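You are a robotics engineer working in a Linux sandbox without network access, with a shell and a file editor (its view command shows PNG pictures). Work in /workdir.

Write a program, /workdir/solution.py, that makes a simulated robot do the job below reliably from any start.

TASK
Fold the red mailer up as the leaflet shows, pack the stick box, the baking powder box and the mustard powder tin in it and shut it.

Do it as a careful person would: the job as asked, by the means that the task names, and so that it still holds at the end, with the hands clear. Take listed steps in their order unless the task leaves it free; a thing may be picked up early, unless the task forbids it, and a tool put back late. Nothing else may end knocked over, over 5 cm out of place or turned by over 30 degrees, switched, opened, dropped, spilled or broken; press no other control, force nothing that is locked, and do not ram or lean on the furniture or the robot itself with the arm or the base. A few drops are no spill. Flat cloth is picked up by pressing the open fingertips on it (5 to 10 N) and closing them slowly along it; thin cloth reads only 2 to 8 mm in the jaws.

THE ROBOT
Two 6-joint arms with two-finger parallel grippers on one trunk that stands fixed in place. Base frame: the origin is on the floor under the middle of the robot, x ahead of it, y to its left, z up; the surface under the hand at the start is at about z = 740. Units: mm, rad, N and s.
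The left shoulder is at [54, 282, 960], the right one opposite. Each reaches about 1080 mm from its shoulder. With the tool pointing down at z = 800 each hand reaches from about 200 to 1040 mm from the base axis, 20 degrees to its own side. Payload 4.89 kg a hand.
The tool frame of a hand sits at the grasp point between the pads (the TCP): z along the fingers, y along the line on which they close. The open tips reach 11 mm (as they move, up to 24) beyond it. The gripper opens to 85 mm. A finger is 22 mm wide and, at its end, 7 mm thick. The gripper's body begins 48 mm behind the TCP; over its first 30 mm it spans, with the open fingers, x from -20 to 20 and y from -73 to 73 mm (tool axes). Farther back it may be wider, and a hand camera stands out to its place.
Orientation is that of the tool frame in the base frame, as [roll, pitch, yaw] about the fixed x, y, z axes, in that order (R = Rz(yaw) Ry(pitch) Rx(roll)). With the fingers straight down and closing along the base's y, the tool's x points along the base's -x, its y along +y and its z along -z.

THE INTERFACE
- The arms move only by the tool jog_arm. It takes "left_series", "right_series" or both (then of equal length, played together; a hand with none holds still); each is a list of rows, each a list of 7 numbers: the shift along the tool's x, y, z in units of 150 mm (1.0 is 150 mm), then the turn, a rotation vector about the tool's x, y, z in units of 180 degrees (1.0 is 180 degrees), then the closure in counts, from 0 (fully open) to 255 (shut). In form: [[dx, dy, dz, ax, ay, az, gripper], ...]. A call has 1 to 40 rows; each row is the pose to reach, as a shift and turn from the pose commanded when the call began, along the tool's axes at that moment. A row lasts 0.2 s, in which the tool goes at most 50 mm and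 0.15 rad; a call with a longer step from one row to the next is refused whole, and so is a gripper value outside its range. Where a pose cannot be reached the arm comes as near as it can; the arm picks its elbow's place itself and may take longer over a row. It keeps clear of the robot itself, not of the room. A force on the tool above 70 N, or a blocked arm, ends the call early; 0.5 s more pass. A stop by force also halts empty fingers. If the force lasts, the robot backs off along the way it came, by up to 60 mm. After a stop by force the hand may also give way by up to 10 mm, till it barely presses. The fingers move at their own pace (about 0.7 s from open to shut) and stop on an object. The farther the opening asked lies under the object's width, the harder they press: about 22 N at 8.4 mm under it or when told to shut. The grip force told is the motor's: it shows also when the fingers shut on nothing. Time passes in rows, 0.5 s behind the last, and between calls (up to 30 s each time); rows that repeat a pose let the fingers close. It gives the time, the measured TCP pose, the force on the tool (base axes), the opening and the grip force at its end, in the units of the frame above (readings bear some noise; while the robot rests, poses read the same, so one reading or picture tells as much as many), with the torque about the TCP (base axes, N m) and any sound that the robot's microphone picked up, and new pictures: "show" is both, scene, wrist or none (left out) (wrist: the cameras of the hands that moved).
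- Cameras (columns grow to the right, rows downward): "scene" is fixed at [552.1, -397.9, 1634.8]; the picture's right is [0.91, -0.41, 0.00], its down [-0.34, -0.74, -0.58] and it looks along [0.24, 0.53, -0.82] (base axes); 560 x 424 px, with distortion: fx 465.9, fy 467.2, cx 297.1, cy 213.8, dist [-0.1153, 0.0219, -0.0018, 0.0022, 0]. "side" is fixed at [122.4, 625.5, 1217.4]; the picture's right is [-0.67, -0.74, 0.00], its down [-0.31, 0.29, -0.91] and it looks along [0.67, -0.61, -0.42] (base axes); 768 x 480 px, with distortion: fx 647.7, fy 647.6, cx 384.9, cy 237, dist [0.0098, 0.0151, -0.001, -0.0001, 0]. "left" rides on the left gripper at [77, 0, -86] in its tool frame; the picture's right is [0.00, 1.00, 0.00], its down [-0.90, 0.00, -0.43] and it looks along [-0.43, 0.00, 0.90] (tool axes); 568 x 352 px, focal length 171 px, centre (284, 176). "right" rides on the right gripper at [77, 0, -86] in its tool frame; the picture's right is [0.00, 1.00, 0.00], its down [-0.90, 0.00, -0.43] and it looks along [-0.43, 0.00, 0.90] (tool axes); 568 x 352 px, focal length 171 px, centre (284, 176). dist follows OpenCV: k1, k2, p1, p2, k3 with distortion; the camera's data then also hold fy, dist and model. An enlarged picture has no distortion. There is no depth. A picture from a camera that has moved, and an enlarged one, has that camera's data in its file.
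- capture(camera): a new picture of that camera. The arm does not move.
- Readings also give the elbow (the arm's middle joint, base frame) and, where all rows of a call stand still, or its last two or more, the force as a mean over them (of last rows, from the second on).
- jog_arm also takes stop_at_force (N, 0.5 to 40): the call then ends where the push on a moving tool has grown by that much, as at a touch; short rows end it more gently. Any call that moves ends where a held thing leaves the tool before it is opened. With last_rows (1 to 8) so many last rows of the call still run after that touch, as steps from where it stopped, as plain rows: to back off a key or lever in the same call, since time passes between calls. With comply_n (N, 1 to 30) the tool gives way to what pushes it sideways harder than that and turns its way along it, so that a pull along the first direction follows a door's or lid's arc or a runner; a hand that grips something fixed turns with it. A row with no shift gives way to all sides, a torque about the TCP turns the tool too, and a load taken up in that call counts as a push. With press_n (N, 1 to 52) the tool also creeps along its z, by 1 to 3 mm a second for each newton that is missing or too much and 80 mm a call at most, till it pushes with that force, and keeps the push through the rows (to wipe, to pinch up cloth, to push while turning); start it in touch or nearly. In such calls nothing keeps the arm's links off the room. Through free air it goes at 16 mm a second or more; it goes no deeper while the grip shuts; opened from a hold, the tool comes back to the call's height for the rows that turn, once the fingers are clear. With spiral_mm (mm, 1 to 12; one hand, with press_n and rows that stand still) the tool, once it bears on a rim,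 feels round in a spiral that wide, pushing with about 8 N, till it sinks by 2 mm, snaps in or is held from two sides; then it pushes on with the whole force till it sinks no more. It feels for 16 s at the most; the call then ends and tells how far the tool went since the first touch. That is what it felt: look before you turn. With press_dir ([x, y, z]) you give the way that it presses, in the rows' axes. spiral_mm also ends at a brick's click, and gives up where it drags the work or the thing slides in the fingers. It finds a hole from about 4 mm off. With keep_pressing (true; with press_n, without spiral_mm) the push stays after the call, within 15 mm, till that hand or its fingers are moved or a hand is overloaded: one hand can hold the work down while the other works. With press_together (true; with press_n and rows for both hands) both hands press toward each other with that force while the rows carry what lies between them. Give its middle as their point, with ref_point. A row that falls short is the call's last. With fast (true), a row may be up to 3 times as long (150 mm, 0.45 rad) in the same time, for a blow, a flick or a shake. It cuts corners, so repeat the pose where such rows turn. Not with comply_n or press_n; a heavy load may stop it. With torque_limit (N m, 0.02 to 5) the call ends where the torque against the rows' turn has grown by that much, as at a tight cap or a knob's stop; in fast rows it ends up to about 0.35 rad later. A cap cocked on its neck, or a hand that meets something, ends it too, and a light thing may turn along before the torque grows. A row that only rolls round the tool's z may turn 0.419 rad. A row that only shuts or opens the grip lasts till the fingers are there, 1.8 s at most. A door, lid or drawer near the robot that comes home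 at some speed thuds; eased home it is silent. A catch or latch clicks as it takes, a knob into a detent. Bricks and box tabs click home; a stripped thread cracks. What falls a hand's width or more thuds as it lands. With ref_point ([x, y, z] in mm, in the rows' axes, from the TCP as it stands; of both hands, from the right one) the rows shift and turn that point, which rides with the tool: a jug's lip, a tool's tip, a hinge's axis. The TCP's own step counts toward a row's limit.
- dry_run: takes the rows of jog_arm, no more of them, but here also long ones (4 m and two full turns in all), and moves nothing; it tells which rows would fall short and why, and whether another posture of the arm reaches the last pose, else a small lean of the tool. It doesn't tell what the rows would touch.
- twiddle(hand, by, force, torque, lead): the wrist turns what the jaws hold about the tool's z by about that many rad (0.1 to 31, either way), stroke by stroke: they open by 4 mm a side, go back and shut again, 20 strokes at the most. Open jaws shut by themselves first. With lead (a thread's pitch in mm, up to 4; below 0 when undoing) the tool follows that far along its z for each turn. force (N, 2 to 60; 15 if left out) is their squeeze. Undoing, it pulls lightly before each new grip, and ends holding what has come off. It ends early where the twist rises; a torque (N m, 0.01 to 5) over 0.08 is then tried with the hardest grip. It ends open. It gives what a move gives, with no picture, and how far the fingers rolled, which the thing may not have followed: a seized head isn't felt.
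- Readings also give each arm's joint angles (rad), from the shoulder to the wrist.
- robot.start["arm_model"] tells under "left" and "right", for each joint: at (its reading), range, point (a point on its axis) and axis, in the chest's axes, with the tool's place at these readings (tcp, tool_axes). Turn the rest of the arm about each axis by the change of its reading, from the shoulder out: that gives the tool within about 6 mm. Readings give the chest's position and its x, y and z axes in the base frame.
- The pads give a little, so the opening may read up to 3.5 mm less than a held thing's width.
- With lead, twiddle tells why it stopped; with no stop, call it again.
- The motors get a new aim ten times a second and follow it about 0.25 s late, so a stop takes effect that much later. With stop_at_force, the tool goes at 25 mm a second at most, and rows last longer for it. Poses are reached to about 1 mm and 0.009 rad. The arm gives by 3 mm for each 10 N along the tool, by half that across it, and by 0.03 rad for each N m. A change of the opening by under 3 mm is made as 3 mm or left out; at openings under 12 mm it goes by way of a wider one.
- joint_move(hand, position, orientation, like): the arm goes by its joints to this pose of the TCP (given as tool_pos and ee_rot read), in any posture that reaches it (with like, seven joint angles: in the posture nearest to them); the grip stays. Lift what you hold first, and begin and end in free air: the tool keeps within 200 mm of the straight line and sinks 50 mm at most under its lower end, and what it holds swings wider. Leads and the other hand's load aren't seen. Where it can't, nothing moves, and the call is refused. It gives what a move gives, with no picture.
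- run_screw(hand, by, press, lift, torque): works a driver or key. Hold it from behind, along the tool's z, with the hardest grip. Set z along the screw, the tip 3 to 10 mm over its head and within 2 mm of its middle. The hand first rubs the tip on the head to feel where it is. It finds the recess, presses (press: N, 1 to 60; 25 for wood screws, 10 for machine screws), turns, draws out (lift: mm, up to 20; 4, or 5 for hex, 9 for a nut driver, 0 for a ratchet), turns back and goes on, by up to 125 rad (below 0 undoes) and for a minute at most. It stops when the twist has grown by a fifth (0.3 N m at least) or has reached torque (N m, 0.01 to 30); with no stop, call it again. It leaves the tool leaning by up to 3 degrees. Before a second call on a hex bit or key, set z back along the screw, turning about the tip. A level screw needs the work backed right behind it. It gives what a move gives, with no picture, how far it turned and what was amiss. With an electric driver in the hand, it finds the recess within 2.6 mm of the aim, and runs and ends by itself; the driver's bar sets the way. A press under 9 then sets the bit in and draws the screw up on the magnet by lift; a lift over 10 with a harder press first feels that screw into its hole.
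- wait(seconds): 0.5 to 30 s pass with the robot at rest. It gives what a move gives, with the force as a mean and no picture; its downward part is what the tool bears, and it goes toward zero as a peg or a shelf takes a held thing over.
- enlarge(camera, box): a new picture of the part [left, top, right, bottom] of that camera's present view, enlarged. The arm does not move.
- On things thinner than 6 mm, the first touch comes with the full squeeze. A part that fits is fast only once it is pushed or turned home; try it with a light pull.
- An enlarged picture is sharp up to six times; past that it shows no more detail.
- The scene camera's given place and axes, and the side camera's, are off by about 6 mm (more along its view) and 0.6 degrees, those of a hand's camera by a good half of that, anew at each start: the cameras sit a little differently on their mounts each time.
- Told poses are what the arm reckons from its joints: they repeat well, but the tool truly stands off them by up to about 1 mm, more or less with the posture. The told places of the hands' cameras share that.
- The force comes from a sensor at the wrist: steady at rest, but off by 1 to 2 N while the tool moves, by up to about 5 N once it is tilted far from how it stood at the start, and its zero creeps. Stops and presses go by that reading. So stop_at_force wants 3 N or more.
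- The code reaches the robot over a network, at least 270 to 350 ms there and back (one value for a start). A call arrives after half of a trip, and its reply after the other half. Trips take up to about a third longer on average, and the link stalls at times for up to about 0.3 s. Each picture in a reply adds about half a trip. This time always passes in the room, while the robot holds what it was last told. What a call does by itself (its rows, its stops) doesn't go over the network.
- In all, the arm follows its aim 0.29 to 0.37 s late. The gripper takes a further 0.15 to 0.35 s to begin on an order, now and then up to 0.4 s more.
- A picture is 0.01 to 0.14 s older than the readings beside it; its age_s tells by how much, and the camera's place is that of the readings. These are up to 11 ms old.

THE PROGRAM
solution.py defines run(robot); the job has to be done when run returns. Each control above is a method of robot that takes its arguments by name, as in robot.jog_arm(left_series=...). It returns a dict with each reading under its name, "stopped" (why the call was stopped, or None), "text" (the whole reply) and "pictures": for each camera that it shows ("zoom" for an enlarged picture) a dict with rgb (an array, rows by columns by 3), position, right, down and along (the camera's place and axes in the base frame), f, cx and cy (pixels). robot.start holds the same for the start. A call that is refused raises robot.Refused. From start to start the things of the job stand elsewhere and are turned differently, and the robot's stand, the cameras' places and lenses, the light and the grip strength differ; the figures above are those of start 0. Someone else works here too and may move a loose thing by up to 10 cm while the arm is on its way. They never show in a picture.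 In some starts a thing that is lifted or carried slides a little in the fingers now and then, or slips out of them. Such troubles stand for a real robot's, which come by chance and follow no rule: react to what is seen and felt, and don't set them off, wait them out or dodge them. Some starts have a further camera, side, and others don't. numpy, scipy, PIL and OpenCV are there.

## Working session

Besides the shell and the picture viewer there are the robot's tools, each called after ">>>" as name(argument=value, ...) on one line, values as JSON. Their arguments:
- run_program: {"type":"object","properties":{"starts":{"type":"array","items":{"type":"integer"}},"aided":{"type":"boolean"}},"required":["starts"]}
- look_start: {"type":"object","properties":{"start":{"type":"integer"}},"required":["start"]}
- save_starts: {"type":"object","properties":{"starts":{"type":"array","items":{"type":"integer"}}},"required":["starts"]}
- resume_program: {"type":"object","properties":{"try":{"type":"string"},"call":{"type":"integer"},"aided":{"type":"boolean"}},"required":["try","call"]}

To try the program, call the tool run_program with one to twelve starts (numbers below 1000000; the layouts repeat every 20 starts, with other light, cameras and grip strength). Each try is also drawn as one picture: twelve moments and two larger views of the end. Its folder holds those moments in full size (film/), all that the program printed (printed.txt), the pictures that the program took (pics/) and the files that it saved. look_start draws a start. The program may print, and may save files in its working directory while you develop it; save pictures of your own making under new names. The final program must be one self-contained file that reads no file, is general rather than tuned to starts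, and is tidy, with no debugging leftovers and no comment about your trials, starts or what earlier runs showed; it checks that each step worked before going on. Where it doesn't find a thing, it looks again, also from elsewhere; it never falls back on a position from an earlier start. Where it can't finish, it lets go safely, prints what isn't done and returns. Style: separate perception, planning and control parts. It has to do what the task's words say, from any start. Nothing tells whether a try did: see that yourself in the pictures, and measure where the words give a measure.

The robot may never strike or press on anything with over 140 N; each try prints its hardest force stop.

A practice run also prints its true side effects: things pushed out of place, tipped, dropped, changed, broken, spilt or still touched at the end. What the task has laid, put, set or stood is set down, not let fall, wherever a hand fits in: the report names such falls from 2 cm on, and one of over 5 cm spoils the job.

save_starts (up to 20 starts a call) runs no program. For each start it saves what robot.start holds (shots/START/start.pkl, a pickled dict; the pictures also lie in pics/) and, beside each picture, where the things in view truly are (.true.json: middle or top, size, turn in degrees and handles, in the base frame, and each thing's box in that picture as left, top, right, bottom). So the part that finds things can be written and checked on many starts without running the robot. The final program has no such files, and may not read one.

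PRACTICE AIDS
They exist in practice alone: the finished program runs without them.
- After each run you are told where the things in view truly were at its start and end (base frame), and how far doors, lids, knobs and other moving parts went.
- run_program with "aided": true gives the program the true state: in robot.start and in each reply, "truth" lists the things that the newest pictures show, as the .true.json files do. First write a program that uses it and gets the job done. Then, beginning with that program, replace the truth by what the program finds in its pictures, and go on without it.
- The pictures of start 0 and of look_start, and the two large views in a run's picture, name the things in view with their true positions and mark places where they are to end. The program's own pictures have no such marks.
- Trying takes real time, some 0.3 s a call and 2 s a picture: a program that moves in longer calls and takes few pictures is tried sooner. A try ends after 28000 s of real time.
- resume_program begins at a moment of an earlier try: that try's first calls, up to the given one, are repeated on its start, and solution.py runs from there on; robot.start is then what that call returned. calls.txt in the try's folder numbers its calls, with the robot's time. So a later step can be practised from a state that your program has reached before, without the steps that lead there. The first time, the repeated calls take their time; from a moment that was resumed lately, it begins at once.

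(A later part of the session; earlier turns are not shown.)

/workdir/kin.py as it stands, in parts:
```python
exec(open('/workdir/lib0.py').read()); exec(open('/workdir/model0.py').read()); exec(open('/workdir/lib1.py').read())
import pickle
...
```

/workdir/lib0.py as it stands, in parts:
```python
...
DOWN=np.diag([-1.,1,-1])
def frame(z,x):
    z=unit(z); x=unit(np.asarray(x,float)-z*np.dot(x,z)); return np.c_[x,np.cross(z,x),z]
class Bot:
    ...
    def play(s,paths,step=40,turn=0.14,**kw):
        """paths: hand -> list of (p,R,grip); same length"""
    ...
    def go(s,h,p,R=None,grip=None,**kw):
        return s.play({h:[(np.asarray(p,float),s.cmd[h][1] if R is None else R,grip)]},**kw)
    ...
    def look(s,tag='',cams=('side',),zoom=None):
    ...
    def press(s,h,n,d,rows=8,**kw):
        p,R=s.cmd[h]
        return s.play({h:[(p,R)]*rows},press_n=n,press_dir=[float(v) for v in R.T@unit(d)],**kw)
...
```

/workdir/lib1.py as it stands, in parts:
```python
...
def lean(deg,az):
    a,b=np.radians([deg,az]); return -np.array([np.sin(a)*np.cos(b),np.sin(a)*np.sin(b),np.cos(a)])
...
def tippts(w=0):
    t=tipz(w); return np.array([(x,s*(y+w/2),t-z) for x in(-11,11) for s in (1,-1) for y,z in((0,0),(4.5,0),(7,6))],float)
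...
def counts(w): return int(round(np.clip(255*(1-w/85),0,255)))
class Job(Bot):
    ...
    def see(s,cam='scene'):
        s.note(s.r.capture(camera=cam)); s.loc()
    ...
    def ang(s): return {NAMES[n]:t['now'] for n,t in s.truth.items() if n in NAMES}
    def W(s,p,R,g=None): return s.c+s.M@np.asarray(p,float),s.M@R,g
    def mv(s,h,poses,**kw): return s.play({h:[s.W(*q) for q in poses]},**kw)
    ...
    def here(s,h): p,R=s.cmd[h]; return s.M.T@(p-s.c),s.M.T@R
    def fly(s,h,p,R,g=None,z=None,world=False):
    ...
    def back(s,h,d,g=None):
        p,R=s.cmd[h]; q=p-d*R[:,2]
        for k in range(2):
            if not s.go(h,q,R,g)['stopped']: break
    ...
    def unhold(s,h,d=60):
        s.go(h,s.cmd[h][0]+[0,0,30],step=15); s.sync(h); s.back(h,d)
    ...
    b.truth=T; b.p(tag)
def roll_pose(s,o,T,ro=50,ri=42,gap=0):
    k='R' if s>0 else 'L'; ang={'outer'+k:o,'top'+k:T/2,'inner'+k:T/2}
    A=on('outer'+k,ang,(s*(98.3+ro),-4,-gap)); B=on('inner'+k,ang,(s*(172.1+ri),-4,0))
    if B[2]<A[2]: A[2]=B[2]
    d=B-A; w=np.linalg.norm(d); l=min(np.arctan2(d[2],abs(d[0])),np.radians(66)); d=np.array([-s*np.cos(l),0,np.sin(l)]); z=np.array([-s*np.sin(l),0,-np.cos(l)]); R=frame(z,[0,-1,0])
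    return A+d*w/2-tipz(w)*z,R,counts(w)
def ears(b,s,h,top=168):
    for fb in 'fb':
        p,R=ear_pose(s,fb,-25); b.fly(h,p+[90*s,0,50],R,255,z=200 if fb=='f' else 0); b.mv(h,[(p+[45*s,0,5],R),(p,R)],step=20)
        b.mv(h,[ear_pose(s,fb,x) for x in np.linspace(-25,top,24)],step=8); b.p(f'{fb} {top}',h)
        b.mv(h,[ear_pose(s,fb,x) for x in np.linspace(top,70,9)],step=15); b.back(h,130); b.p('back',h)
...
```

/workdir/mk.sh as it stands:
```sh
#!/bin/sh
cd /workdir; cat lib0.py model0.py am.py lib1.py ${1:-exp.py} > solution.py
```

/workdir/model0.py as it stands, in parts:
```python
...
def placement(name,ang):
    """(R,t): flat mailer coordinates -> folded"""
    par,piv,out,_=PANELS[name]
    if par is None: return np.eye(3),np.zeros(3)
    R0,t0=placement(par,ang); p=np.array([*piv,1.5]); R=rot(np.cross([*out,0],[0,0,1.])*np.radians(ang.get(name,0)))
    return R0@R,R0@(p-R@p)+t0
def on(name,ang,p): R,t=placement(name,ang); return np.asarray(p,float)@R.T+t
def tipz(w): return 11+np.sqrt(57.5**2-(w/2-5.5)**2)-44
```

```bash
cd /workdir; cat >> lib1.py <<'EOF'
def flap(s,o,phi,top=8):
    k='R' if s>0 else 'L'; return {'outer'+k:o,'top'+k:top,'inner'+k:phi-o-top}
def pinch_inner(s,o,phi,r=64,top=6):
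    k='R' if s>0 else 'L'; ang=flap(s,o,phi,top); Rp,t=placement('inner'+k,ang)
    return on('inner'+k,ang,(s*(172.1+r),-8,1.5)),frame(-s*Rp[:,0],[0,-1,0])
def open_push(s,o,phi,r,w,ln=0,top=10):
    """inner finger's tip on the outside of the inner wall"""
    k='R' if s>0 else 'L'; ang=flap(s,o,phi,top); Rp,t=placement('inner'+k,ang); n=-Rp[:,2]
    c=on('inner'+k,ang,(s*(172.1+r),-8,0)); R=frame([-s*np.sin(np.radians(ln)),0,-np.cos(np.radians(ln))],[0,-1,0])
    P=tippts(w)@R.T; P=P[(tippts(w)[:,1]*R[0,1]*s)<0]; P[:,1]=0; i=(P@n).argmin()
    return c-P[i],R,counts(w)
EOF
cat > exp.py <<'EOF'
def run(robot):
    b=Job(robot); b.p('start'); h='right'; s=1; k='R'
    p,R=pinch_inner(s,0,79,r=110); b.fly(h,p,R,counts(40),z=0)
    b.mv(h,[pinch_inner(s,0,79)],step=20); b.play({h:[(*b.cmd[h],255)]*2}); b.p('pinch'); print(b.last[h+'_gripper_width'])
    for o0,o1 in ((0,45),(45,80),(80,94)):
        b.mv(h,[pinch_inner(s,o,79+o*.2) for o in np.linspace(o0,o1,7)[1:]],step=12); b.p(f'o{o1}')
    b.mv(h,[pinch_inner(s,o,79+o*.2) for o in (80,70,60)],step=12); b.p('o60')
    b.play({h:[(*b.cmd[h],counts(50))]*2}); b.back(h,45); b.see(); b.p('rel'); a=b.ang(); o=a['outerR']; phi=o+a.get('topR',4)+a['innerR']
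    p,R,g=open_push(s,o,phi,52,70); b.mv(h,[(p+[25,0,50],R,g),(p+[25,0,0],R,g),(p,R,g)]); b.p('at')
    b.mv(h,[open_push(s,o+(88-o)*t,phi+(140-phi)*t,52,70) for t in np.linspace(0,1,8)[1:]],step=12); b.p('140')
    for ph in (180,205,225):
        b.mv(h,[open_push(s,89,x,52,70) for x in np.linspace(ph-(40 if ph==180 else 20),ph,5)[1:]],step=12); b.p(f'{ph}')
    b.look('',zoom=(b.W((100,0,40),R)[0],120),cams=('scene',)); b.r.capture(camera=h)
EOF
./mk.sh
```

```text
(no output)
```

>>> resume_program(try="026_start3", call=171, aided=true)

```text
start 3: the program ran to its end; ended at 436 s after 18 calls; force stops 0; side effects: gift box is still touched; gift box right inner is still touched; picture: runs/027_start3/film.png
truly, at the start (base frame, mm): red mailer middle [589.0, -41.0, 741.0], turned -79.0 degrees; stick box middle [727.0, 240.0, 749.0], turned 179.0 degrees; red mailer inside top [593.0, -40.0, 743.0], turned -79.0 degrees; baking powder box middle [676.0, -363.0, 749.0], turned -67.0 degrees; mustard powder tin middle [510.0, -275.0, 749.0], turned 58.0 degrees; red mailer right inner wall middle [627.0, -243.0, 741.0], turned to 0.0 degrees (shut 90.0, open 0.0); red mailer left inner wall middle [550.0, 160.0, 741.0], turned to 0.0 degrees (shut 90.0, open 0.0); red mailer right front ear middle [524.0, -176.0, 741.0], turned to -0.0 degrees (shut 90.0, open 0.0); red mailer left back ear middle [653.0, 94.0, 741.0], turned to 0.0 degrees (shut 90.0, open 0.0); red mailer right wall top middle [621.0, -207.0, 741.0], turned to 0.0 degrees (shut 90.0, open 0.0); red mailer left wall top middle [557.0, 125.0, 741.0], turned to 0.0 degrees (shut 90.0, open 0.0); red mailer left lid wing middle [743.0, 102.0, 741.0], turned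 to 0.0 degrees (shut 90.0, open 0.0); red mailer left outer wall middle [564.0, 89.0, 741.0], turned to -0.0 degrees (shut 90.0, open 0.0); red mailer right outer wall middle [614.0, -171.0, 741.0], turned to -0.0 degrees (shut 90.0, open 0.0); red mailer left front ear middle [479.0, 60.0, 741.0], turned to -0.0 degrees (shut 90.0, open 0.0); red mailer right back ear middle [698.0, -142.0, 741.0], turned to 0.0 degrees (shut 90.0, open 0.0)
truly, at the end (base frame, mm): red mailer middle [606.0, 1.0, 741.0], turned -89.0 degrees; stick box middle [715.0, 233.0, 749.0], turned 180.0 degrees; red mailer inside top [610.0, 1.0, 743.0], turned -89.0 degrees; baking powder box middle [676.0, -363.0, 749.0], turned -67.0 degrees; mustard powder tin middle [510.0, -275.0, 749.0], turned 58.0 degrees; red mailer right front ear middle [569.0, -98.0, 778.0], turned to 82.9 degrees (shut 90.0, open 0.0); red mailer right inner wall middle [608.0, -144.0, 781.0], turned to 114.4 degrees (shut 90.0, open 0.0); red mailer right back ear middle [647.0, -108.0, 775.0], turned to 55.2 degrees (shut 90.0, open 0.0); red mailer right outer wall middle [608.0, -130.0, 749.0], turned to 13.0 degrees (shut 90.0, open 0.0); red mailer front wall middle [543.0, 0.0, 774.0], turned to 77.2 degrees (shut 90.0, open 0.0); red mailer back wall middle [666.0, 1.0, 775.0], turned to 84.3 degrees (shut 90.0, open 0.0); red mailer right wall top middle [609.0, -166.0, 758.0], turned to 12.4 degrees (shut 90.0, open 0.0); red mailer left front ear middle [566.0, 97.0, 778.0], turned to 85.6 degrees (shut 90.0, open 0.0); red mailer left back ear middle [640.0, 98.0, 776.0], turned to 85.0 degrees (shut 90.0, open 0.0); red mailer right lid wing middle [662.0, -105.0, 865.0], turned to 39.8 degrees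 (shut 90.0, open 0.0); red mailer left outer wall middle [605.0, 133.0, 742.0], turned to 0.1 degrees (shut 90.0, open 0.0)
truly, parts that move: red mailer right inner wall turns from 90 (shut) to 0 (open) degrees: 0 at the start, 0 to 114.4 on the way, 114.4 at the end; red mailer left inner wall turns from 90 (shut) to 0 (open) degrees: 0 at the start, 0 to 0 on the way, 0 at the end; red mailer right front ear turns from 90 (shut) to 0 (open) degrees: -0 at the start, -0 to 105.2 on the way, 82.9 at the end; red mailer left back ear turns from 90 (shut) to 0 (open) degrees: 0 at the start, 0 to 85.1 on the way, 85 at the end; red mailer right wall top turns from 90 (shut) to 0 (open) degrees: 0 at the start, 0 to 12.4 on the way, 12.4 at the end; red mailer left wall top turns from 90 (shut) to 0 (open) degrees: 0 at the start, -0.5 to 0 on the way, -0.5 at the end; red mailer left lid wing turns from 90 (shut) to 0 (open) degrees: 0 at the start, 0 to 0 on the way, 0 at the end; red mailer left outer wall turns from 90 (shut) to 0 (open) degrees: -0 at the start, -0 to 0.1 on the way, 0.1 at the end
start F [-0.4  0.   0.3] ([606.0, 1.0, 741.0], -89.0, 0) back=78 bearL=85 bearR=82 fearL=86 fearR=82 front=79 innerR=75 lid=-1 wingR=36
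pinch F [ 0.7 -1.3  1.2]  back=77 bearL=85 bearR=82 fearL=86 fearR=82 front=79 innerR=75 lid=-1 wingR=36
3.2
o45 F [ 1.1 -1.   0.2]  back=77 bearL=85 bearR=82 fearL=86 fearR=82 front=79 innerR=42 lid=-1 outerR=45 wingR=36
o80 F [ 1.7 -0.6  0.6]  back=74 bearL=85 bearR=86 fearL=86 fearR=87 front=78 innerR=15 lid=-1 outerR=80 wingR=40
o94 F [ 3.2 -1.3  0.9]  back=74 bearL=85 bearR=102 fearL=86 fearR=105 front=78 innerR=5 lid=-1 outerR=93 wingR=40
o60 F [ 1.3 -1.   3.9]  back=74 bearL=85 bearR=82 fearL=86 fearR=83 front=77 innerR=30 lid=-1 outerR=60 wingR=40
rel F [-0.8  0.   0.3]  back=74 bearL=85 bearR=82 fearL=86 fearR=83 front=77 innerR=36 lid=-1 outerR=45 wingR=40
at F [-0.2  0.1  0.9]  back=74 bearL=85 bearR=82 fearL=86 fearR=83 front=77 innerR=45 lid=-1 outerR=46 wingR=40
140 F [-0.3 -0.1  0.8]  back=74 bearL=85 bearR=82 fearL=86 fearR=83 front=77 innerR=56 lid=-1 outerR=46 wingR=40
180 F [0.2 0.7 2. ]  back=74 bearL=85 bearR=82 fearL=86 fearR=83 front=77 innerR=97 lid=-1 outerR=43 wingR=40
205 F [ 5.7 -3.9 15.6]  back=76 bearL=85 bearR=68 fearL=86 fearR=83 front=77 innerR=111 lid=-1 outerR=31 wingR=40
225 F [12.9 -3.8 19.1]  back=84 bearL=85 bearR=55 fearL=86 fearR=83 front=77 innerR=114 outerR=13 wingR=40
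 [606.0, 1.0, 741.0] -89.0 0 BW=84 FW=77 LBE=85 LFE=86 RBE=55 RFE=83 RIW=114 RLW=40 ROW=13 RWT=12
```

```bash
cd /workdir; cat runs/027_start3/calls.txt | tail -20; python3 - <<'EOF'
s=open('/workdir/lib1.py').read()
i=s.index('def roll_pose'); j=s.index('def ears')
s=s[:i]+'''def roll_pose(s,o,phi,ro=52,ri=42,top=None):
    k='R' if s>0 else 'L'; ang=flap(s,o,phi,np.interp(phi,(230,270),(12,80)) if top is None else top)
    A=on('outer'+k,ang,(s*(98.3+ro),-8,0)); B=on('inner'+k,ang,(s*(172.1+ri),-8,0))
    if B[2]<A[2]: A[2]=B[2]
    d=B-A; w=np.linalg.norm(d); l=min(np.arctan2(d[2],-s*d[0]),np.radians(66)); d=np.array([-s*np.cos(l),0,np.sin(l)]); z=np.array([-s*np.sin(l),0,-np.cos(l)]); R=frame(z,[0,-1,0])
    return A+d*w/2-tipz(w)*z,R,counts(w)
'''+s[j:]
open('/workdir/lib1.py','w').write(s)
EOF
cat > exp.py <<'EOF'
def run(robot):
    b=Job(robot); b.p('start'); h='right'; s=1; k='R'
    p,R,g=roll_pose(s,45,138); p0,R0=b.here(h)
    b.mv(h,[(p0+[80,0,0],R0,g),(p+[70,0,15],R,g)]); b.mv(h,[(p+[45,0,0],R,g),(p,R,g)],step=12); b.p('at')
    P=[(45,138),(70,158),(90,180),(90,205),(90,230),(90,250),(90,262)]
    for (o0,f0),(o1,f1) in zip(P,P[1:]):
        b.mv(h,[roll_pose(s,o0+(o1-o0)*t,f0+(f1-f0)*t) for t in np.linspace(0,1,7)[1:]],step=12); b.p(f'{o1} {f1}'); print(b.last[h+'_gripper_width'],b.here(h)[0])
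    r=b.play({h:[(*b.cmd[h],255)]*3}); b.p('shut'); print(r['text'][-700:])
    b.look('',zoom=(b.W((100,0,40),R)[0],120),cams=('scene',)); b.r.capture(camera=h)
EOF
./mk.sh
```

```text
170 398.6 s jog_arm
171 399.0 s capture
172 399.4 s capture
173 405.0 s jog_arm
174 406.6 s jog_arm
175 408.6 s jog_arm
176 410.8 s jog_arm
177 413.0 s jog_arm
178 415.2 s jog_arm
179 418.4 s jog_arm
180 420.6 s jog_arm
181 422.0 s jog_arm
182 422.4 s capture
183 424.7 s jog_arm
184 428.5 s jog_arm
185 430.3 s jog_arm
186 432.1 s jog_arm
187 434.6 s jog_arm
188 434.9 s enlarge
189 435.4 s capture
```

>>> resume_program(try="027_start3", call=182, aided=true)

```text
start 3: the program ran to its end; ended at 446 s after 12 calls; force stops 0; side effects: gift box is still touched; gift box right side is still touched; gift box right inner is still touched; picture: runs/028_start3/film.png
truly, at the start (base frame, mm): red mailer middle [589.0, -41.0, 741.0], turned -79.0 degrees; stick box middle [727.0, 240.0, 749.0], turned 179.0 degrees; red mailer inside top [593.0, -40.0, 743.0], turned -79.0 degrees; baking powder box middle [676.0, -363.0, 749.0], turned -67.0 degrees; mustard powder tin middle [510.0, -275.0, 749.0], turned 58.0 degrees; red mailer right inner wall middle [627.0, -243.0, 741.0], turned to 0.0 degrees (shut 90.0, open 0.0); red mailer left inner wall middle [550.0, 160.0, 741.0], turned to 0.0 degrees (shut 90.0, open 0.0); red mailer right front ear middle [524.0, -176.0, 741.0], turned to -0.0 degrees (shut 90.0, open 0.0); red mailer left back ear middle [653.0, 94.0, 741.0], turned to 0.0 degrees (shut 90.0, open 0.0); red mailer right wall top middle [621.0, -207.0, 741.0], turned to 0.0 degrees (shut 90.0, open 0.0); red mailer left wall top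 middle [557.0, 125.0, 741.0], turned to 0.0 degrees (shut 90.0, open 0.0); red mailer left lid wing middle [743.0, 102.0, 741.0], turned to 0.0 degrees (shut 90.0, open 0.0); red mailer left outer wall middle [564.0, 89.0, 741.0], turned to -0.0 degrees (shut 90.0, open 0.0); red mailer right outer wall middle [614.0, -171.0, 741.0], turned to -0.0 degrees (shut 90.0, open 0.0); red mailer left front ear middle [479.0, 60.0, 741.0], turned to -0.0 degrees (shut 90.0, open 0.0); red mailer right back ear middle [698.0, -142.0, 741.0], turned to 0.0 degrees (shut 90.0, open 0.0)
truly, at the end (base frame, mm): red mailer middle [607.0, 0.0, 741.0], turned -89.0 degrees; stick box middle [715.0, 233.0, 749.0], turned 180.0 degrees; red mailer inside top [611.0, 0.0, 743.0], turned -89.0 degrees; baking powder box middle [676.0, -363.0, 749.0], turned -67.0 degrees; mustard powder tin middle [510.0, -275.0, 749.0], turned 58.0 degrees; red mailer right wall top middle [608.0, -96.0, 811.0], turned to 35.9 degrees (shut 90.0, open 0.0); red mailer right inner wall middle [608.0, -79.0, 785.0], turned to 116.4 degrees (shut 90.0, open 0.0); red mailer right outer wall middle [608.0, -98.0, 775.0], turned to 89.7 degrees (shut 90.0, open 0.0); red mailer right front ear middle [569.0, -95.0, 778.0], turned to 89.4 degrees (shut 90.0, open 0.0); red mailer right back ear middle [649.0, -94.0, 779.0], turned to 89.4 degrees (shut 90.0, open 0.0); red mailer front wall middle [543.0, -1.0, 774.0], turned to 76.9 degrees (shut 90.0, open 0.0); red mailer back wall middle [672.0, 1.0, 774.0], turned to 74.8 degrees (shut 90.0, open 0.0); red mailer left front ear middle [566.0, 97.0, 778.0], turned to 85.6 degrees (shut 90.0, open 0.0); red mailer left back ear middle [646.0, 98.0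, 779.0], turned to 85.0 degrees (shut 90.0, open 0.0); red mailer right lid wing middle [683.0, -105.0, 863.0], turned to 39.8 degrees (shut 90.0, open 0.0); red mailer left outer wall middle [605.0, 132.0, 742.0], turned to 0.1 degrees (shut 90.0, open 0.0)
truly, parts that move: red mailer right inner wall turns from 90 (shut) to 0 (open) degrees: 0 at the start, 0 to 123.1 on the way, 116.4 at the end; red mailer left inner wall turns from 90 (shut) to 0 (open) degrees: 0 at the start, 0 to 0 on the way, 0 at the end; red mailer right front ear turns from 90 (shut) to 0 (open) degrees: -0 at the start, -0 to 105.2 on the way, 89.4 at the end; red mailer left back ear turns from 90 (shut) to 0 (open) degrees: 0 at the start, 0 to 85 on the way, 85 at the end; red mailer right wall top turns from 90 (shut) to 0 (open) degrees: 0 at the start, 0 to 35.9 on the way, 35.9 at the end; red mailer left wall top turns from 90 (shut) to 0 (open) degrees: 0 at the start, 0 to 0 on the way, 0 at the end; red mailer left lid wing turns from 90 (shut) to 0 (open) degrees: 0 at the start, 0 to 0 on the way, 0 at the end; red mailer left outer wall turns from 90 (shut) to 0 (open) degrees: -0 at the start, -0 to 0.1 on the way, 0.1 at the end
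start F [-0.8  0.1  0.1] ([606.0, 1.0, 741.0], -89.0, 0) back=74 bearL=85 bearR=82 fearL=86 fearR=83 front=77 innerR=36 lid=-1 topR=2 wingR=40
at F [-0.4  0.6  3.9]  back=74 bearL=85 bearR=82 fearL=86 fearR=83 front=77 innerR=71 outerR=62 topR=5 wingR=40
70 158 F [-0.5 -0.7  3. ]  back=74 bearL=85 bearR=86 fearL=86 fearR=87 front=77 innerR=69 outerR=80 topR=5 wingR=40
50.0 [116.3  -8.   82.8]
90 180 F [0.2 0.4 1.7]  back=74 bearL=85 bearR=90 fearL=86 fearR=90 front=77 innerR=82 outerR=90 topR=7 wingR=40
50.0 [87.  -8.  83.7]
90 205 F [0.1 1.5 2. ]  back=74 bearL=85 bearR=90 fearL=86 fearR=90 front=77 innerR=104 outerR=90 topR=9 wingR=40
40.8 [81.8 -8.  78.3]
90 230 F [ 0.2 -1.   6. ]  back=73 bearL=85 bearR=92 fearL=86 fearR=92 front=76 innerR=123 outerR=91 topR=12 wingR=40
31.6 [84.3 -8.  67.6]
90 250 F [-2.9 -3.2 19.5]  back=74 bearL=85 bearR=90 fearL=86 fearR=90 front=76 innerR=120 outerR=90 topR=26 wingR=40
26.8 [88.7 -8.  58.5]
90 262 F [-10.   -5.   24.8] ([606.0, 0.0, 741.0], -89.0, 0) back=74 bearL=85 bearR=89 fearL=86 fearR=90 front=77 innerR=118 outerR=90 topR=31 wingR=40
25.2 [92.3 -8.  54.3]
shut F [-8.4 -3.3 22.9] ([607.0, 0.0, 741.0], -89.0, 0) back=75 bearL=85 bearR=89 fearL=86 fearR=89 front=77 innerR=117 outerR=90 topR=35 wingR=40
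e: [0.19, -0.03, 0.05]
left_gripper_width: 0.0
left_gripper_force: 28.3
left_joint angles: [0.363, 0.672, 0.0, 1.819, 2.698, 1.393, -0.471]
left_elbow: [304.9, 319.0, 1292.8]
right_tool_pos: [600.4, -87.8, 804.5]
right_ee_rot: [3.131, 0.007, -3.127]
right_wrist_force: [-3.4, 8.4, 22.9]
right_mean force: [-4.14, 8.83, 23.58]
right_wrist_torque: [-0.13, 0.07, -0.05]
right_gripper_width: 24.0
right_gripper_force: 36.1
right_joint angles: [0.335, 0.583, 0.0, 1.749, 2.34, 1.562, 0.321]
right_elbow: [279.0, -337.0, 1315.1]
right joints allow a turn about the tool's z of: [2.618, -3.316]
chest position: [-1.0, 0.3, 960.0]
chest axes: [[1.0, 0.0, 0.0013], [0.0, 1.0, -0.0002], [-0.0013, 0.0002, 1.0]]
 [607.0, 0.0, 741.0] -89.0 0 BW=75 FW=77 LBE=85 LFE=86 RBE=89 RFE=89 RIW=117 RLW=40 ROW=90 RWT=35
```

```bash
cd /workdir; cat >> lib1.py <<'EOF'
def ear_hold(b,h,s,n=20):
    R=frame(lean(14,-90+45*s),[1,0,0]); 
    c=lambda w,z:np.array([s*98.,4,z])-tipz(w)*R[:,2]
    b.fly(h,c(60,110),R,counts(60),z=200); b.mv(h,[(c(60,78),R)])
    b.mv(h,[(c(60,45),R)],stop_at_force=4,step=3); b.p('touch',h); print(b.here(h)[0]+tipz(60)*R[:,2])
    for w in (50,40,30,24):
        p,RR=b.cmd[h]; b.play({h:[(p,RR,counts(w))]*2},press_n=8,press_dir=list(RR.T@[0,0,-1.])); b.p(f'w{w}',h)
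    b.press(h,n,[0,0,-1],rows=6,keep_pressing=True); b.p('held',h); print(b.here(h)[0]+tipz(24)*R[:,2])
EOF
cat > exp.py <<'EOF'
def run(robot):
    b=Job(robot); b.p('start'); h='right'; s=1; k='R'
    p,R,g=roll_pose(s,45,138); p0,R0=b.here(h)
    b.mv(h,[(p0+[80,0,0],R0,g),(p+[70,0,15],R,g)]); b.unhold('left'); b.see(); ear_hold(b,'left',-1); b.see()
    b.mv(h,[(p+[45,0,0],R,g),(p,R,g)],step=12); b.p('at')
    P=[(45,138),(70,158),(90,180),(90,205),(90,230),(90,250),(90,262)]
    for (o0,f0),(o1,f1) in zip(P,P[1:]):
        b.mv(h,[roll_pose(s,o0+(o1-o0)*t,f0+(f1-f0)*t) for t in np.linspace(0,1,7)[1:]],step=12); b.p(f'{o1} {f1}'); print(b.last[h+'_gripper_width'],b.here(h)[0])
    r=b.play({h:[(*b.cmd[h],255)]*3}); b.p('shut'); print(b.last[h+'_gripper_width'],[k for k in r if 'sound' in k], r['text'][:200])
    b.look('',zoom=(b.W((100,0,40),R)[0],120),cams=('scene',)); b.r.capture(camera=h); b.r.capture(camera='left')
EOF
./mk.sh
```

```text
(no output)
```

>>> resume_program(try="027_start3", call=182, aided=true)

```text
start 3: the program ran to its end; ended at 471 s after 25 calls; force stops 0; side effects: gift box right inner is still touched; picture: runs/029_start3/film.png
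truly, at the start (base frame, mm): red mailer middle [589.0, -41.0, 741.0], turned -79.0 degrees; stick box middle [727.0, 240.0, 749.0], turned 179.0 degrees; red mailer inside top [593.0, -40.0, 743.0], turned -79.0 degrees; baking powder box middle [676.0, -363.0, 749.0], turned -67.0 degrees; mustard powder tin middle [510.0, -275.0, 749.0], turned 58.0 degrees; red mailer right inner wall middle [627.0, -243.0, 741.0], turned to 0.0 degrees (shut 90.0, open 0.0); red mailer left inner wall middle [550.0, 160.0, 741.0], turned to 0.0 degrees (shut 90.0, open 0.0); red mailer right front ear middle [524.0, -176.0, 741.0], turned to -0.0 degrees (shut 90.0, open 0.0); red mailer left back ear middle [653.0, 94.0, 741.0], turned to 0.0 degrees (shut 90.0, open 0.0); red mailer right wall top middle [621.0, -207.0, 741.0], turned to 0.0 degrees (shut 90.0, open 0.0); red mailer left wall top middle [557.0, 125.0, 741.0], turned to 0.0 degrees (shut 90.0, open 0.0); red mailer left lid wing middle [743.0, 102.0, 741.0], turned to 0.0 degrees (shut 90.0, open 0.0); red mailer left outer wall middle [564.0, 89.0, 741.0], turned to -0.0 degrees (shut 90.0, open 0.0); red mailer right outer wall middle [614.0, -171.0, 741.0], turned to -0.0 degrees (shut 90.0, open 0.0); red mailer left front ear middle [479.0, 60.0, 741.0], turned to -0.0 degrees (shut 90.0, open 0.0); red mailer right back ear middle [698.0, -142.0, 741.0], turned to 0.0 degrees (shut 90.0, open 0.0)
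truly, at the end (base frame, mm): red mailer middle [605.0, 100.0, 741.0], turned -91.0 degrees; stick box middle [725.0, 258.0, 749.0], turned 156.0 degrees; red mailer inside top [609.0, 100.0, 743.0], turned -91.0 degrees; baking powder box middle [676.0, -363.0, 749.0], turned -67.0 degrees; mustard powder tin middle [510.0, -275.0, 749.0], turned 58.0 degrees; red mailer right wall top middle [603.0, -46.0, 793.0], turned to 3.9 degrees (shut 90.0, open 0.0); red mailer right inner wall middle [603.0, -39.0, 827.0], turned to 56.5 degrees (shut 90.0, open 0.0); red mailer front wall middle [542.0, 101.0, 774.0], turned to 78.6 degrees (shut 90.0, open 0.0); red mailer back wall middle [669.0, 99.0, 774.0], turned to 77.0 degrees (shut 90.0, open 0.0); red mailer right outer wall middle [603.0, -21.0, 766.0], turned to 46.6 degrees (shut 90.0, open 0.0); red mailer right front ear middle [565.0, 3.0, 778.0], turned to 82.6 degrees (shut 90.0, open 0.0); red mailer left front ear middle [569.0, 198.0, 778.0], turned to 85.5 degrees (shut 90.0, open 0.0); red mailer right back ear middle [643.0, 1.0, 778.0], turned to 82.0 degrees (shut 90.0, open 0.0); red mailer left back ear middle [646.0, 197.0, 778.0], turned to 84.9 degrees (shut 90.0, open 0.0); red mailer lid middle [689.0, 99.0, 860.0], turned to -0.1 degrees (shut 90.0, open 0.0); red mailer right lid wing middle [668.0, -2.0, 865.0], turned to 54.8 degrees (shut 90.0, open 0.0)
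truly, parts that move: red mailer right inner wall turns from 90 (shut) to 0 (open) degrees: 0 at the start, 0 to 80.7 on the way, 56.5 at the end; red mailer left inner wall turns from 90 (shut) to 0 (open) degrees: 0 at the start, 0 to 0 on the way, 0 at the end; red mailer right front ear turns from 90 (shut) to 0 (open) degrees: -0 at the start, -0 to 88.5 on the way, 82.6 at the end; red mailer left back ear turns from 90 (shut) to 0 (open) degrees: 0 at the start, 0 to 95.9 on the way, 84.9 at the end; red mailer right wall top turns from 90 (shut) to 0 (open) degrees: 0 at the start, -2.8 to 5.5 on the way, 3.9 at the end; red mailer left wall top turns from 90 (shut) to 0 (open) degrees: 0 at the start, -0.5 to 0 on the way, -0.5 at the end; red mailer left lid wing turns from 90 (shut) to 0 (open) degrees: 0 at the start, -2 to 0.1 on the way, -1.5 at the end; red mailer left outer wall turns from 90 (shut) to 0 (open) degrees: -0 at the start, -0 to 0.7 on the way, 0.7 at the end
start F [-0.8  0.1  0.1] ([606.0, 1.0, 741.0], -89.0, 0) back=74 bearL=85 bearR=82 fearL=86 fearR=83 front=77 innerR=36 lid=-1 topR=2 wingR=40
touch F [ 0.3 -0.2  1.9] ([605.0, 1.0, 741.0], -89.0, 0) back=74 bearL=85 fearL=86 fearR=83 front=78 innerR=37 outerR=44 topR=2
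[-97.7   5.5  70.6]
w50 F [ 0.6 -0.4  2.8]  back=74 bearL=85 fearL=86 fearR=83 front=84 innerR=37 outerR=44 topR=2
w40 F [ 0.6 -0.3  3.7]  back=74 bearL=85 fearL=87 fearR=83 front=88 innerR=37 outerR=43 topR=2
w30 F [ 0.1 -1.6  7. ]  back=80 bearL=84 fearL=86 fearR=83 front=88 innerR=37 outerR=42 topR=2
w24 F [ 0.4 -1.7  6.4]  back=84 bearL=84 fearL=86 fearR=83 front=87 innerR=37 outerR=42 topR=2
held F [-0.2 -2.2 15.9] ([605.0, 1.0, 742.0], -89.0, 0) back=92 bearL=84 fearL=86 front=92 innerR=37 lid=-3 outerR=41 topR=2 wingL=-2
[-96.9   6.4  50.1]
at F [5.2 0.3 6.6] ([605.0, 1.0, 741.0], -89.0, 0) bearL=84 bearR=88 fearL=87 fearR=88 innerR=70 outerR=59 topR=6 wingL=-2 wingR=96
70 158 F [11. -0.  4.] ([605.0, 9.0, 742.0], -89.0, 1) bearL=96 bearR=88 fearL=97 fearR=88 innerR=81 outerR=59 topR=-3 wingL=-2 wingR=100
53.6 [116.3  -8.   82.8]
  STOP stopped in row 6 (right hand): the held thing left the tool; the commanded pose is now the measured one
90 180 F [-0.2  0.5  2.3] ([605.0, 78.0, 742.0], -90.0, 0) back=87 bearL=86 bearR=83 fearL=86 fearR=83 front=79 innerR=70 outerR=48 topR=5 wingR=66
51.6 [86.9 -6.4 83.5]
90 205 F [-0.6  0.4  0.7] ([605.0, 100.0, 741.0], -91.0, 0) back=77 bearL=85 bearR=82 fearL=86 fearR=83 front=79 innerR=57 outerR=47 topR=4 wingR=55
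42.4 [81.8 -8.  78.3]
90 230 F [-0.6  0.1  0.9]  back=77 bearL=85 bearR=82 fearL=86 fearR=83 front=79 innerR=58 outerR=48 topR=4 wingR=55
31.6 [84.3 -8.  67.6]
90 250 F [-0.5  0.3  1.1]  back=77 bearL=85 bearR=82 fearL=86 fearR=83 front=79 innerR=58 outerR=47 topR=4 wingR=55
23.6 [88.7 -8.  58.5]
90 262 F [-0.7  0.2  0.6]  back=77 bearL=85 bearR=82 fearL=86 fearR=83 front=79 innerR=57 outerR=47 topR=4 wingR=55
16.0 [92.3 -8.  54.3]
shut F [-0.5 -0.2  0.6]  back=77 bearL=85 bearR=82 fearL=86 fearR=83 front=79 innerR=56 outerR=47 topR=4 wingR=55
0.0 [] clock: 469.5
left_tool_pos: [604.5, 101.9, 791.3]
left_ee_rot: [-2.965, -0.169, -1.586]
left_wrist_force: [-0.6, -1.0, 0.3]
left_mean force: [-0.61, -1.0, 0.22]
left_still pressing with: 20
left_wrist
 [605.0, 100.0, 741.0] -91.0 0 BW=77 FW=79 LBE=85 LFE=86 RBE=82 RFE=83 RIW=56 RLW=55 ROW=47 RWT=4
```

```bash
cd /workdir; tail -13 runs/028_start3/calls.txt; cat > exp.py <<'EOF'
def run(robot):
    b=Job(robot); b.grip['right']=counts(41); b.p('start'); h='right'; s=1; k='R'
    b.mv(h,[roll_pose(s,90,f) for f in (210,215)],step=12)
    b.unhold('left'); b.see(); b.p('free'); ear_hold(b,'left',-1); b.see()
    P=[(90,215),(90,230),(90,245),(90,255),(90,262)]
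    for (o0,f0),(o1,f1) in zip(P,P[1:]):
        b.mv(h,[roll_pose(s,o0+(o1-o0)*t,f0+(f1-f0)*t) for t in np.linspace(0,1,5)[1:]],step=12); b.p(f'{o1} {f1}'); print(b.last[h+'_gripper_width'],b.here(h)[0],[l for l in b.last['text'].split('\n') if 'sound' in l or 'click' in l])
    r=b.play({h:[(*b.cmd[h],255)]*3}); b.p('shut'); print(b.last[h+'_gripper_width'],[l for l in b.last['text'].split('\n') if 'sound' in l or 'click' in l])
    b.look('',zoom=(b.W((100,0,40),DOWN)[0],120),cams=('scene',)); b.r.capture(camera=h); b.r.capture(camera='left')
EOF
./mk.sh
```

```text
182 422.4 s capture
183 422.8 s capture
184 426.2 s jog_arm
185 428.6 s jog_arm
186 430.8 s jog_arm
187 433.0 s jog_arm
188 435.2 s jog_arm
189 437.4 s jog_arm
190 440.4 s jog_arm
191 442.6 s jog_arm
192 444.9 s jog_arm
193 445.2 s enlarge
194 445.7 s capture
```

>>> resume_program(try="028_start3", call=188, aided=true)

```text
start 3: the program ran to its end; ended at 480 s after 23 calls; force stops 0; side effects: gift box left back ear is still touched; gift box right side is still touched; gift box right inner is still touched; gift box left front ear is still touched; picture: runs/030_start3/film.png
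truly, at the start (base frame, mm): red mailer middle [589.0, -41.0, 741.0], turned -79.0 degrees; stick box middle [727.0, 240.0, 749.0], turned 179.0 degrees; red mailer inside top [593.0, -40.0, 743.0], turned -79.0 degrees; baking powder box middle [676.0, -363.0, 749.0], turned -67.0 degrees; mustard powder tin middle [510.0, -275.0, 749.0], turned 58.0 degrees; red mailer right inner wall middle [627.0, -243.0, 741.0], turned to 0.0 degrees (shut 90.0, open 0.0); red mailer left inner wall middle [550.0, 160.0, 741.0], turned to 0.0 degrees (shut 90.0, open 0.0); red mailer right front ear middle [524.0, -176.0, 741.0], turned to -0.0 degrees (shut 90.0, open 0.0); red mailer left back ear middle [653.0, 94.0, 741.0], turned to 0.0 degrees (shut 90.0, open 0.0); red mailer right wall top middle [621.0, -207.0, 741.0], turned to 0.0 degrees (shut 90.0, open 0.0); red mailer left wall top middle [557.0, 125.0, 741.0], turned to 0.0 degrees (shut 90.0, open 0.0); red mailer left lid wing middle [743.0, 102.0, 741.0], turned to 0.0 degrees (shut 90.0, open 0.0); red mailer left outer wall middle [564.0, 89.0, 741.0], turned to -0.0 degrees (shut 90.0, open 0.0); red mailer right outer wall middle [614.0, -171.0, 741.0], turned to -0.0 degrees (shut 90.0, open 0.0); red mailer left front ear middle [479.0, 60.0, 741.0], turned to -0.0 degrees (shut 90.0, open 0.0); red mailer right back ear middle [698.0, -142.0, 741.0], turned to 0.0 degrees (shut 90.0, open 0.0)
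truly, at the end (base frame, mm): red mailer middle [606.0, 3.0, 741.0], turned -89.0 degrees; stick box middle [715.0, 233.0, 749.0], turned 180.0 degrees; red mailer inside top [610.0, 3.0, 743.0], turned -89.0 degrees; baking powder box middle [676.0, -363.0, 749.0], turned -67.0 degrees; mustard powder tin middle [510.0, -275.0, 749.0], turned 58.0 degrees; red mailer right wall top middle [608.0, -92.0, 810.0], turned to 57.0 degrees (shut 90.0, open 0.0); red mailer right inner wall middle [608.0, -89.0, 779.0], turned to 122.4 degrees (shut 90.0, open 0.0); red mailer right outer wall middle [608.0, -95.0, 775.0], turned to 90.4 degrees (shut 90.0, open 0.0); red mailer right front ear middle [577.0, -92.0, 773.0], turned to 89.9 degrees (shut 90.0, open 0.0); red mailer left back ear middle [636.0, 100.0, 773.0], turned to 86.3 degrees (shut 90.0, open 0.0); red mailer left front ear middle [574.0, 98.0, 773.0], turned to 88.0 degrees (shut 90.0, open 0.0); red mailer left outer wall middle [604.0, 135.0, 742.0], turned to 0.3 degrees (shut 90.0, open 0.0); red mailer left lid wing middle [661.0, 115.0, 863.0], turned to -0.0 degrees (shut 90.0, open 0.0); red mailer right lid wing middle [664.0, -108.0, 863.0], turned to -0.9 degrees (shut 90.0, open 0.0); red mailer left wall top middle [604.0, 172.0, 742.0], turned to -0.5 degrees (shut 90.0, open 0.0); red mailer front wall middle [551.0, 2.0, 775.0], turned to 91.3 degrees (shut 90.0, open 0.0)
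truly, parts that move: red mailer right inner wall turns from 90 (shut) to 0 (open) degrees: 0 at the start, 0 to 140.2 on the way, 122.4 at the end; red mailer left inner wall turns from 90 (shut) to 0 (open) degrees: 0 at the start, 0 to 0 on the way, 0 at the end; red mailer right front ear turns from 90 (shut) to 0 (open) degrees: -0 at the start, -0 to 92.4 on the way, 89.9 at the end; red mailer left back ear turns from 90 (shut) to 0 (open) degrees: 0 at the start, 0 to 86.3 on the way, 86.3 at the end; red mailer right wall top turns from 90 (shut) to 0 (open) degrees: 0 at the start, 0 to 57 on the way, 57 at the end; red mailer left wall top turns from 90 (shut) to 0 (open) degrees: 0 at the start, -0.5 to 0 on the way, -0.5 at the end; red mailer left lid wing turns from 90 (shut) to 0 (open) degrees: 0 at the start, 0 to 0.1 on the way, -0 at the end; red mailer left outer wall turns from 90 (shut) to 0 (open) degrees: -0 at the start, -0 to 0.3 on the way, 0.3 at the end
start F [0.1 1.5 2. ] ([606.0, 1.0, 741.0], -89.0, 0) back=74 bearL=85 bearR=90 fearL=86 fearR=90 front=77 innerR=104 outerR=90 topR=9 wingR=40
free F [0.  0.  2.2] ([607.0, 2.0, 741.0], -89.0, 0) back=73 bearL=85 bearR=90 fearL=86 fearR=90 front=77 innerR=116 lid=-1 outerR=90 topR=9 wingR=40
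touch F [ 0.1 -0.9  1.6] ([606.0, 3.0, 741.0], -89.0, 0) bearL=85 bearR=89 fearL=85 fearR=89 front=80 innerR=116 outerR=89 topR=9 wingR=40
[-97.6   5.8  70. ]
w50 F [ 0.6 -0.5  2.7]  bearL=85 bearR=89 fearL=85 fearR=89 front=84 innerR=116 outerR=89 topR=9 wingR=40
w40 F [ 0.4 -1.3  5.2]  bearL=85 bearR=89 fearL=86 fearR=89 front=87 innerR=116 outerR=89 topR=9 wingR=40
w30 F [ 0.2 -2.   7.2]  bearL=85 bearR=89 fearL=86 fearR=89 front=86 innerR=116 outerR=89 topR=9 wingR=40
w24 F [ 0.6 -1.6  7.7]  bearL=85 bearR=89 fearL=86 fearR=89 front=88 innerR=116 outerR=89 topR=9 wingR=40
held F [ 0.8  1.3 16.3] ([606.0, 3.0, 742.0], -89.0, 0) bearL=86 bearR=89 fearL=87 fearR=89 innerR=117 outerR=87 topR=9 wingR=22
[-96.5   7.9  53.4]
  STOP stopped in row 4 (right hand): the held thing left the tool; the commanded pose is now the measured one
90 230 F [-0.6  0.6  0.7]  bearL=86 bearR=90 fearL=88 fearR=90 innerR=126 outerR=90 topR=10 wingR=10
31.2 [83.8 -7.6 69.7] []
90 245 F [ 0.1 -0.1  6.1] ([606.0, 3.0, 741.0], -89.0, 0) bearL=86 bearR=90 fearL=88 fearR=90 innerR=140 outerR=90 topR=11
23.2 [87.4 -8.  60.6] []
90 255 F [-3.4  1.5  7.4]  bearL=85 bearR=90 fearL=87 fearR=90 innerR=136 outerR=90 topR=23 wingR=-1
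20.4 [90.1 -8.  56.6] []
90 262 F [-3.3  0.7  8. ]  bearL=86 bearR=90 fearL=88 fearR=90 innerR=131 outerR=90 topR=34 wingR=-1
16.8 [92.3 -8.  54.3] []
shut F [3.7 0.6 3.3]  bearL=86 bearR=90 fearL=88 fearR=90 innerR=124 outerR=90 topR=53 wingR=-1
10.0 []
 [606.0, 3.0, 741.0] -89.0 0 LBE=86 LFE=88 RBE=90 RFE=90 RIW=123 RLW=-1 ROW=90 RWT=56
```

```bash
cd /workdir; tail -5 runs/030_start3/calls.txt; cat > exp.py <<'EOF'
def run(robot):
    b=Job(robot); b.p('start'); h='right'; s=1; k='R'
    def q(t): b.p(t); print(b.last[h+'_gripper_width'],b.here(h)[0],[l for l in b.last['text'].split('\n') if 'sound' in l.lower() or 'click' in l or 'hear' in l])
    for n in (10,20,30,40):
        b.press(h,n,[0,0,-1],rows=4); q(f'{n}N')
    b.play({h:[(*b.cmd[h],counts(30))]*3}); q('open')
    b.unhold('left'); b.go(h,b.cmd[h][0]+[0,0,120]); b.see(); q('free')
    b.look('',zoom=(b.W((100,0,40),DOWN)[0],120),cams=('scene',)); b.r.capture(camera=h); b.r.capture(camera='left')
EOF
./mk.sh
```

```text
207 478.0 s jog_arm
208 478.3 s capture
209 478.8 s enlarge
210 479.3 s capture
211 479.8 s capture
```

>>> resume_program(try="030_start3", call=208, aided=true)

```text
start 3: the program ran to its end; ended at 496 s after 13 calls; force stops 0; side effects: gift box right side is still touched; gift box right inner is still touched; gift box front is still touched; picture: runs/031_start3/film.png
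truly, at the start (base frame, mm): red mailer middle [589.0, -41.0, 741.0], turned -79.0 degrees; stick box middle [727.0, 240.0, 749.0], turned 179.0 degrees; red mailer inside top [593.0, -40.0, 743.0], turned -79.0 degrees; baking powder box middle [676.0, -363.0, 749.0], turned -67.0 degrees; mustard powder tin middle [510.0, -275.0, 749.0], turned 58.0 degrees; red mailer right inner wall middle [627.0, -243.0, 741.0], turned to 0.0 degrees (shut 90.0, open 0.0); red mailer left inner wall middle [550.0, 160.0, 741.0], turned to 0.0 degrees (shut 90.0, open 0.0); red mailer right front ear middle [524.0, -176.0, 741.0], turned to -0.0 degrees (shut 90.0, open 0.0); red mailer left back ear middle [653.0, 94.0, 741.0], turned to 0.0 degrees (shut 90.0, open 0.0); red mailer right wall top middle [621.0, -207.0, 741.0], turned to 0.0 degrees (shut 90.0, open 0.0); red mailer left wall top middle [557.0, 125.0, 741.0], turned to 0.0 degrees (shut 90.0, open 0.0); red mailer left lid wing middle [743.0, 102.0, 741.0], turned to 0.0 degrees (shut 90.0, open 0.0); red mailer left outer wall middle [564.0, 89.0, 741.0], turned to -0.0 degrees (shut 90.0, open 0.0); red mailer right outer wall middle [614.0, -171.0, 741.0], turned to -0.0 degrees (shut 90.0, open 0.0); red mailer left front ear middle [479.0, 60.0, 741.0], turned to -0.0 degrees (shut 90.0, open 0.0); red mailer right back ear middle [698.0, -142.0, 741.0], turned to 0.0 degrees (shut 90.0, open 0.0)
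truly, at the end (base frame, mm): red mailer middle [574.0, -15.0, 826.0], turned -83.0 degrees; stick box middle [715.0, 233.0, 749.0], turned 180.0 degrees; red mailer inside top [577.0, -15.0, 824.0], turned -83.0 degrees; baking powder box middle [676.0, -363.0, 749.0], turned -67.0 degrees; mustard powder tin middle [510.0, -275.0, 749.0], turned 58.0 degrees; red mailer right front ear middle [586.0, -96.0, 898.0], turned to 89.3 degrees (shut 90.0, open 0.0); red mailer right inner wall middle [614.0, -82.0, 872.0], turned to 111.7 degrees (shut 90.0, open 0.0); red mailer right outer wall middle [610.0, -103.0, 870.0], turned to 89.1 degrees (shut 90.0, open 0.0); red mailer right wall top middle [636.0, -92.0, 894.0], turned to 41.1 degrees (shut 90.0, open 0.0); red mailer left front ear middle [561.0, 90.0, 855.0], turned to 85.4 degrees (shut 90.0, open 0.0); red mailer right back ear middle [637.0, -101.0, 844.0], turned to 89.3 degrees (shut 90.0, open 0.0); red mailer left back ear middle [613.0, 85.0, 801.0], turned to 84.7 degrees (shut 90.0, open 0.0); red mailer front wall middle [554.0, -3.0, 893.0], turned to 80.3 degrees (shut 90.0, open 0.0); red mailer left outer wall middle [558.0, 112.0, 798.0], turned to 1.9 degrees (shut 90.0, open 0.0); red mailer left wall top middle [554.0, 148.0, 790.0], turned to 0.7 degrees (shut 90.0, open 0.0); red mailer left lid wing middle [699.0, 116.0, 823.0], turned to -0.0 degrees (shut 90.0, open 0.0)
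truly, parts that move: red mailer right inner wall turns from 90 (shut) to 0 (open) degrees: 0 at the start, 0 to 140.2 on the way, 111.7 at the end; red mailer left inner wall turns from 90 (shut) to 0 (open) degrees: 0 at the start, 0 to 0 on the way, 0 at the end; red mailer right front ear turns from 90 (shut) to 0 (open) degrees: -0 at the start, -0 to 92.4 on the way, 89.3 at the end; red mailer left back ear turns from 90 (shut) to 0 (open) degrees: 0 at the start, 0 to 86.6 on the way, 84.7 at the end; red mailer right wall top turns from 90 (shut) to 0 (open) degrees: 0 at the start, 0 to 59.5 on the way, 41.1 at the end; red mailer left wall top turns from 90 (shut) to 0 (open) degrees: 0 at the start, -0.5 to 0.7 on the way, 0.7 at the end; red mailer left lid wing turns from 90 (shut) to 0 (open) degrees: 0 at the start, 0 to 0.1 on the way, -0 at the end; red mailer left outer wall turns from 90 (shut) to 0 (open) degrees: -0 at the start, -0 to 1.9 on the way, 1.9 at the end
start F [5.1 0.7 2.9] ([606.0, 3.0, 741.0], -89.0, 0) bearL=86 bearR=90 fearL=88 fearR=90 innerR=123 outerR=90 topR=56 wingR=-1
10N F [ 4.2 -0.1  9.2]  bearL=86 bearR=90 fearL=88 fearR=90 innerR=122 outerR=90 topR=57
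9.2 [94.9 -7.3 55.6] []
20N F [ 5.9 -4.6 19.4]  bearL=86 bearR=90 fearL=88 fearR=90 innerR=121 outerR=90 topR=58
9.2 [94.9 -7.3 55.5] []
30N F [ 6.8 -5.8 27.3]  bearL=86 bearR=90 fearL=88 fearR=90 innerR=121 outerR=90 topR=59
9.2 [94.8 -7.2 55.4] []
40N F [ 8.  -8.7 38.8]  bearL=86 bearR=90 fearL=88 fearR=90 innerR=120 outerR=90 topR=60
9.2 [94.8 -7.1 55.3] []
open F [-0.9  0.4  0.6]  bearL=87 bearR=90 fearL=88 fearR=90 front=91 innerR=115 outerR=90 topR=51
30.0 [94.8 -7.1 55.3] []
  STOP stopped in row 2 (left hand): the held thing left the tool; the commanded pose is now the measured one
free F [-0.7  0.4  0.2] ([574.0, -15.0, 826.0], -83.0, 49) bearL=85 bearR=89 fearL=85 fearR=89 front=80 innerR=112 outerL=2 outerR=89 topR=41
30.4 [ 80.9  14.8 175.3] []
 [574.0, -15.0, 826.0] -83.0 49 FW=80 LBE=85 LFE=85 LOW=2 RBE=89 RFE=89 RIW=112 ROW=89 RWT=41
```

```bash
cd /workdir; cat view.py; ls runs/030_start3/pics | tail -8; python3 view.py 'runs/030_start3/pics/*.png' 2 640 -3:
```

```text
import sys,glob
from PIL import Image
def mont(fs,out,cols=2,w=768,h=480):
    rows=(len(fs)+cols-1)//cols
    W=Image.new('RGB',(w*cols,h*rows))
    for j,f in enumerate(fs):
        i=Image.open(f); s=min(w/i.width,h/i.height); i=i.resize((int(i.width*s),int(i.height*s)),Image.LANCZOS)
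        W.paste(i,((j%cols)*w,(j//cols)*h))
    W.save(out)
if __name__=='__main__':
    fs=sorted(glob.glob(sys.argv[1])); cols=int(sys.argv[2]); w=int(sys.argv[3])
    if len(sys.argv)>4: fs=eval('fs['+sys.argv[4]+']') if ':' in sys.argv[4] else [fs[int(k)] for k in sys.argv[4].split(',')]
    print(len(fs),[f.split('/')[-1] for f in fs]); i=Image.open(fs[0]); mont(fs,'/tmp/v.png',cols,w,int(w*i.height/i.width))
260_scene.json
260_scene.png
261_zoom.json
261_zoom.png
262_right.json
262_right.png
263_left.json
263_left.png
3 ['261_zoom.png', '262_right.png', '263_left.png']
```

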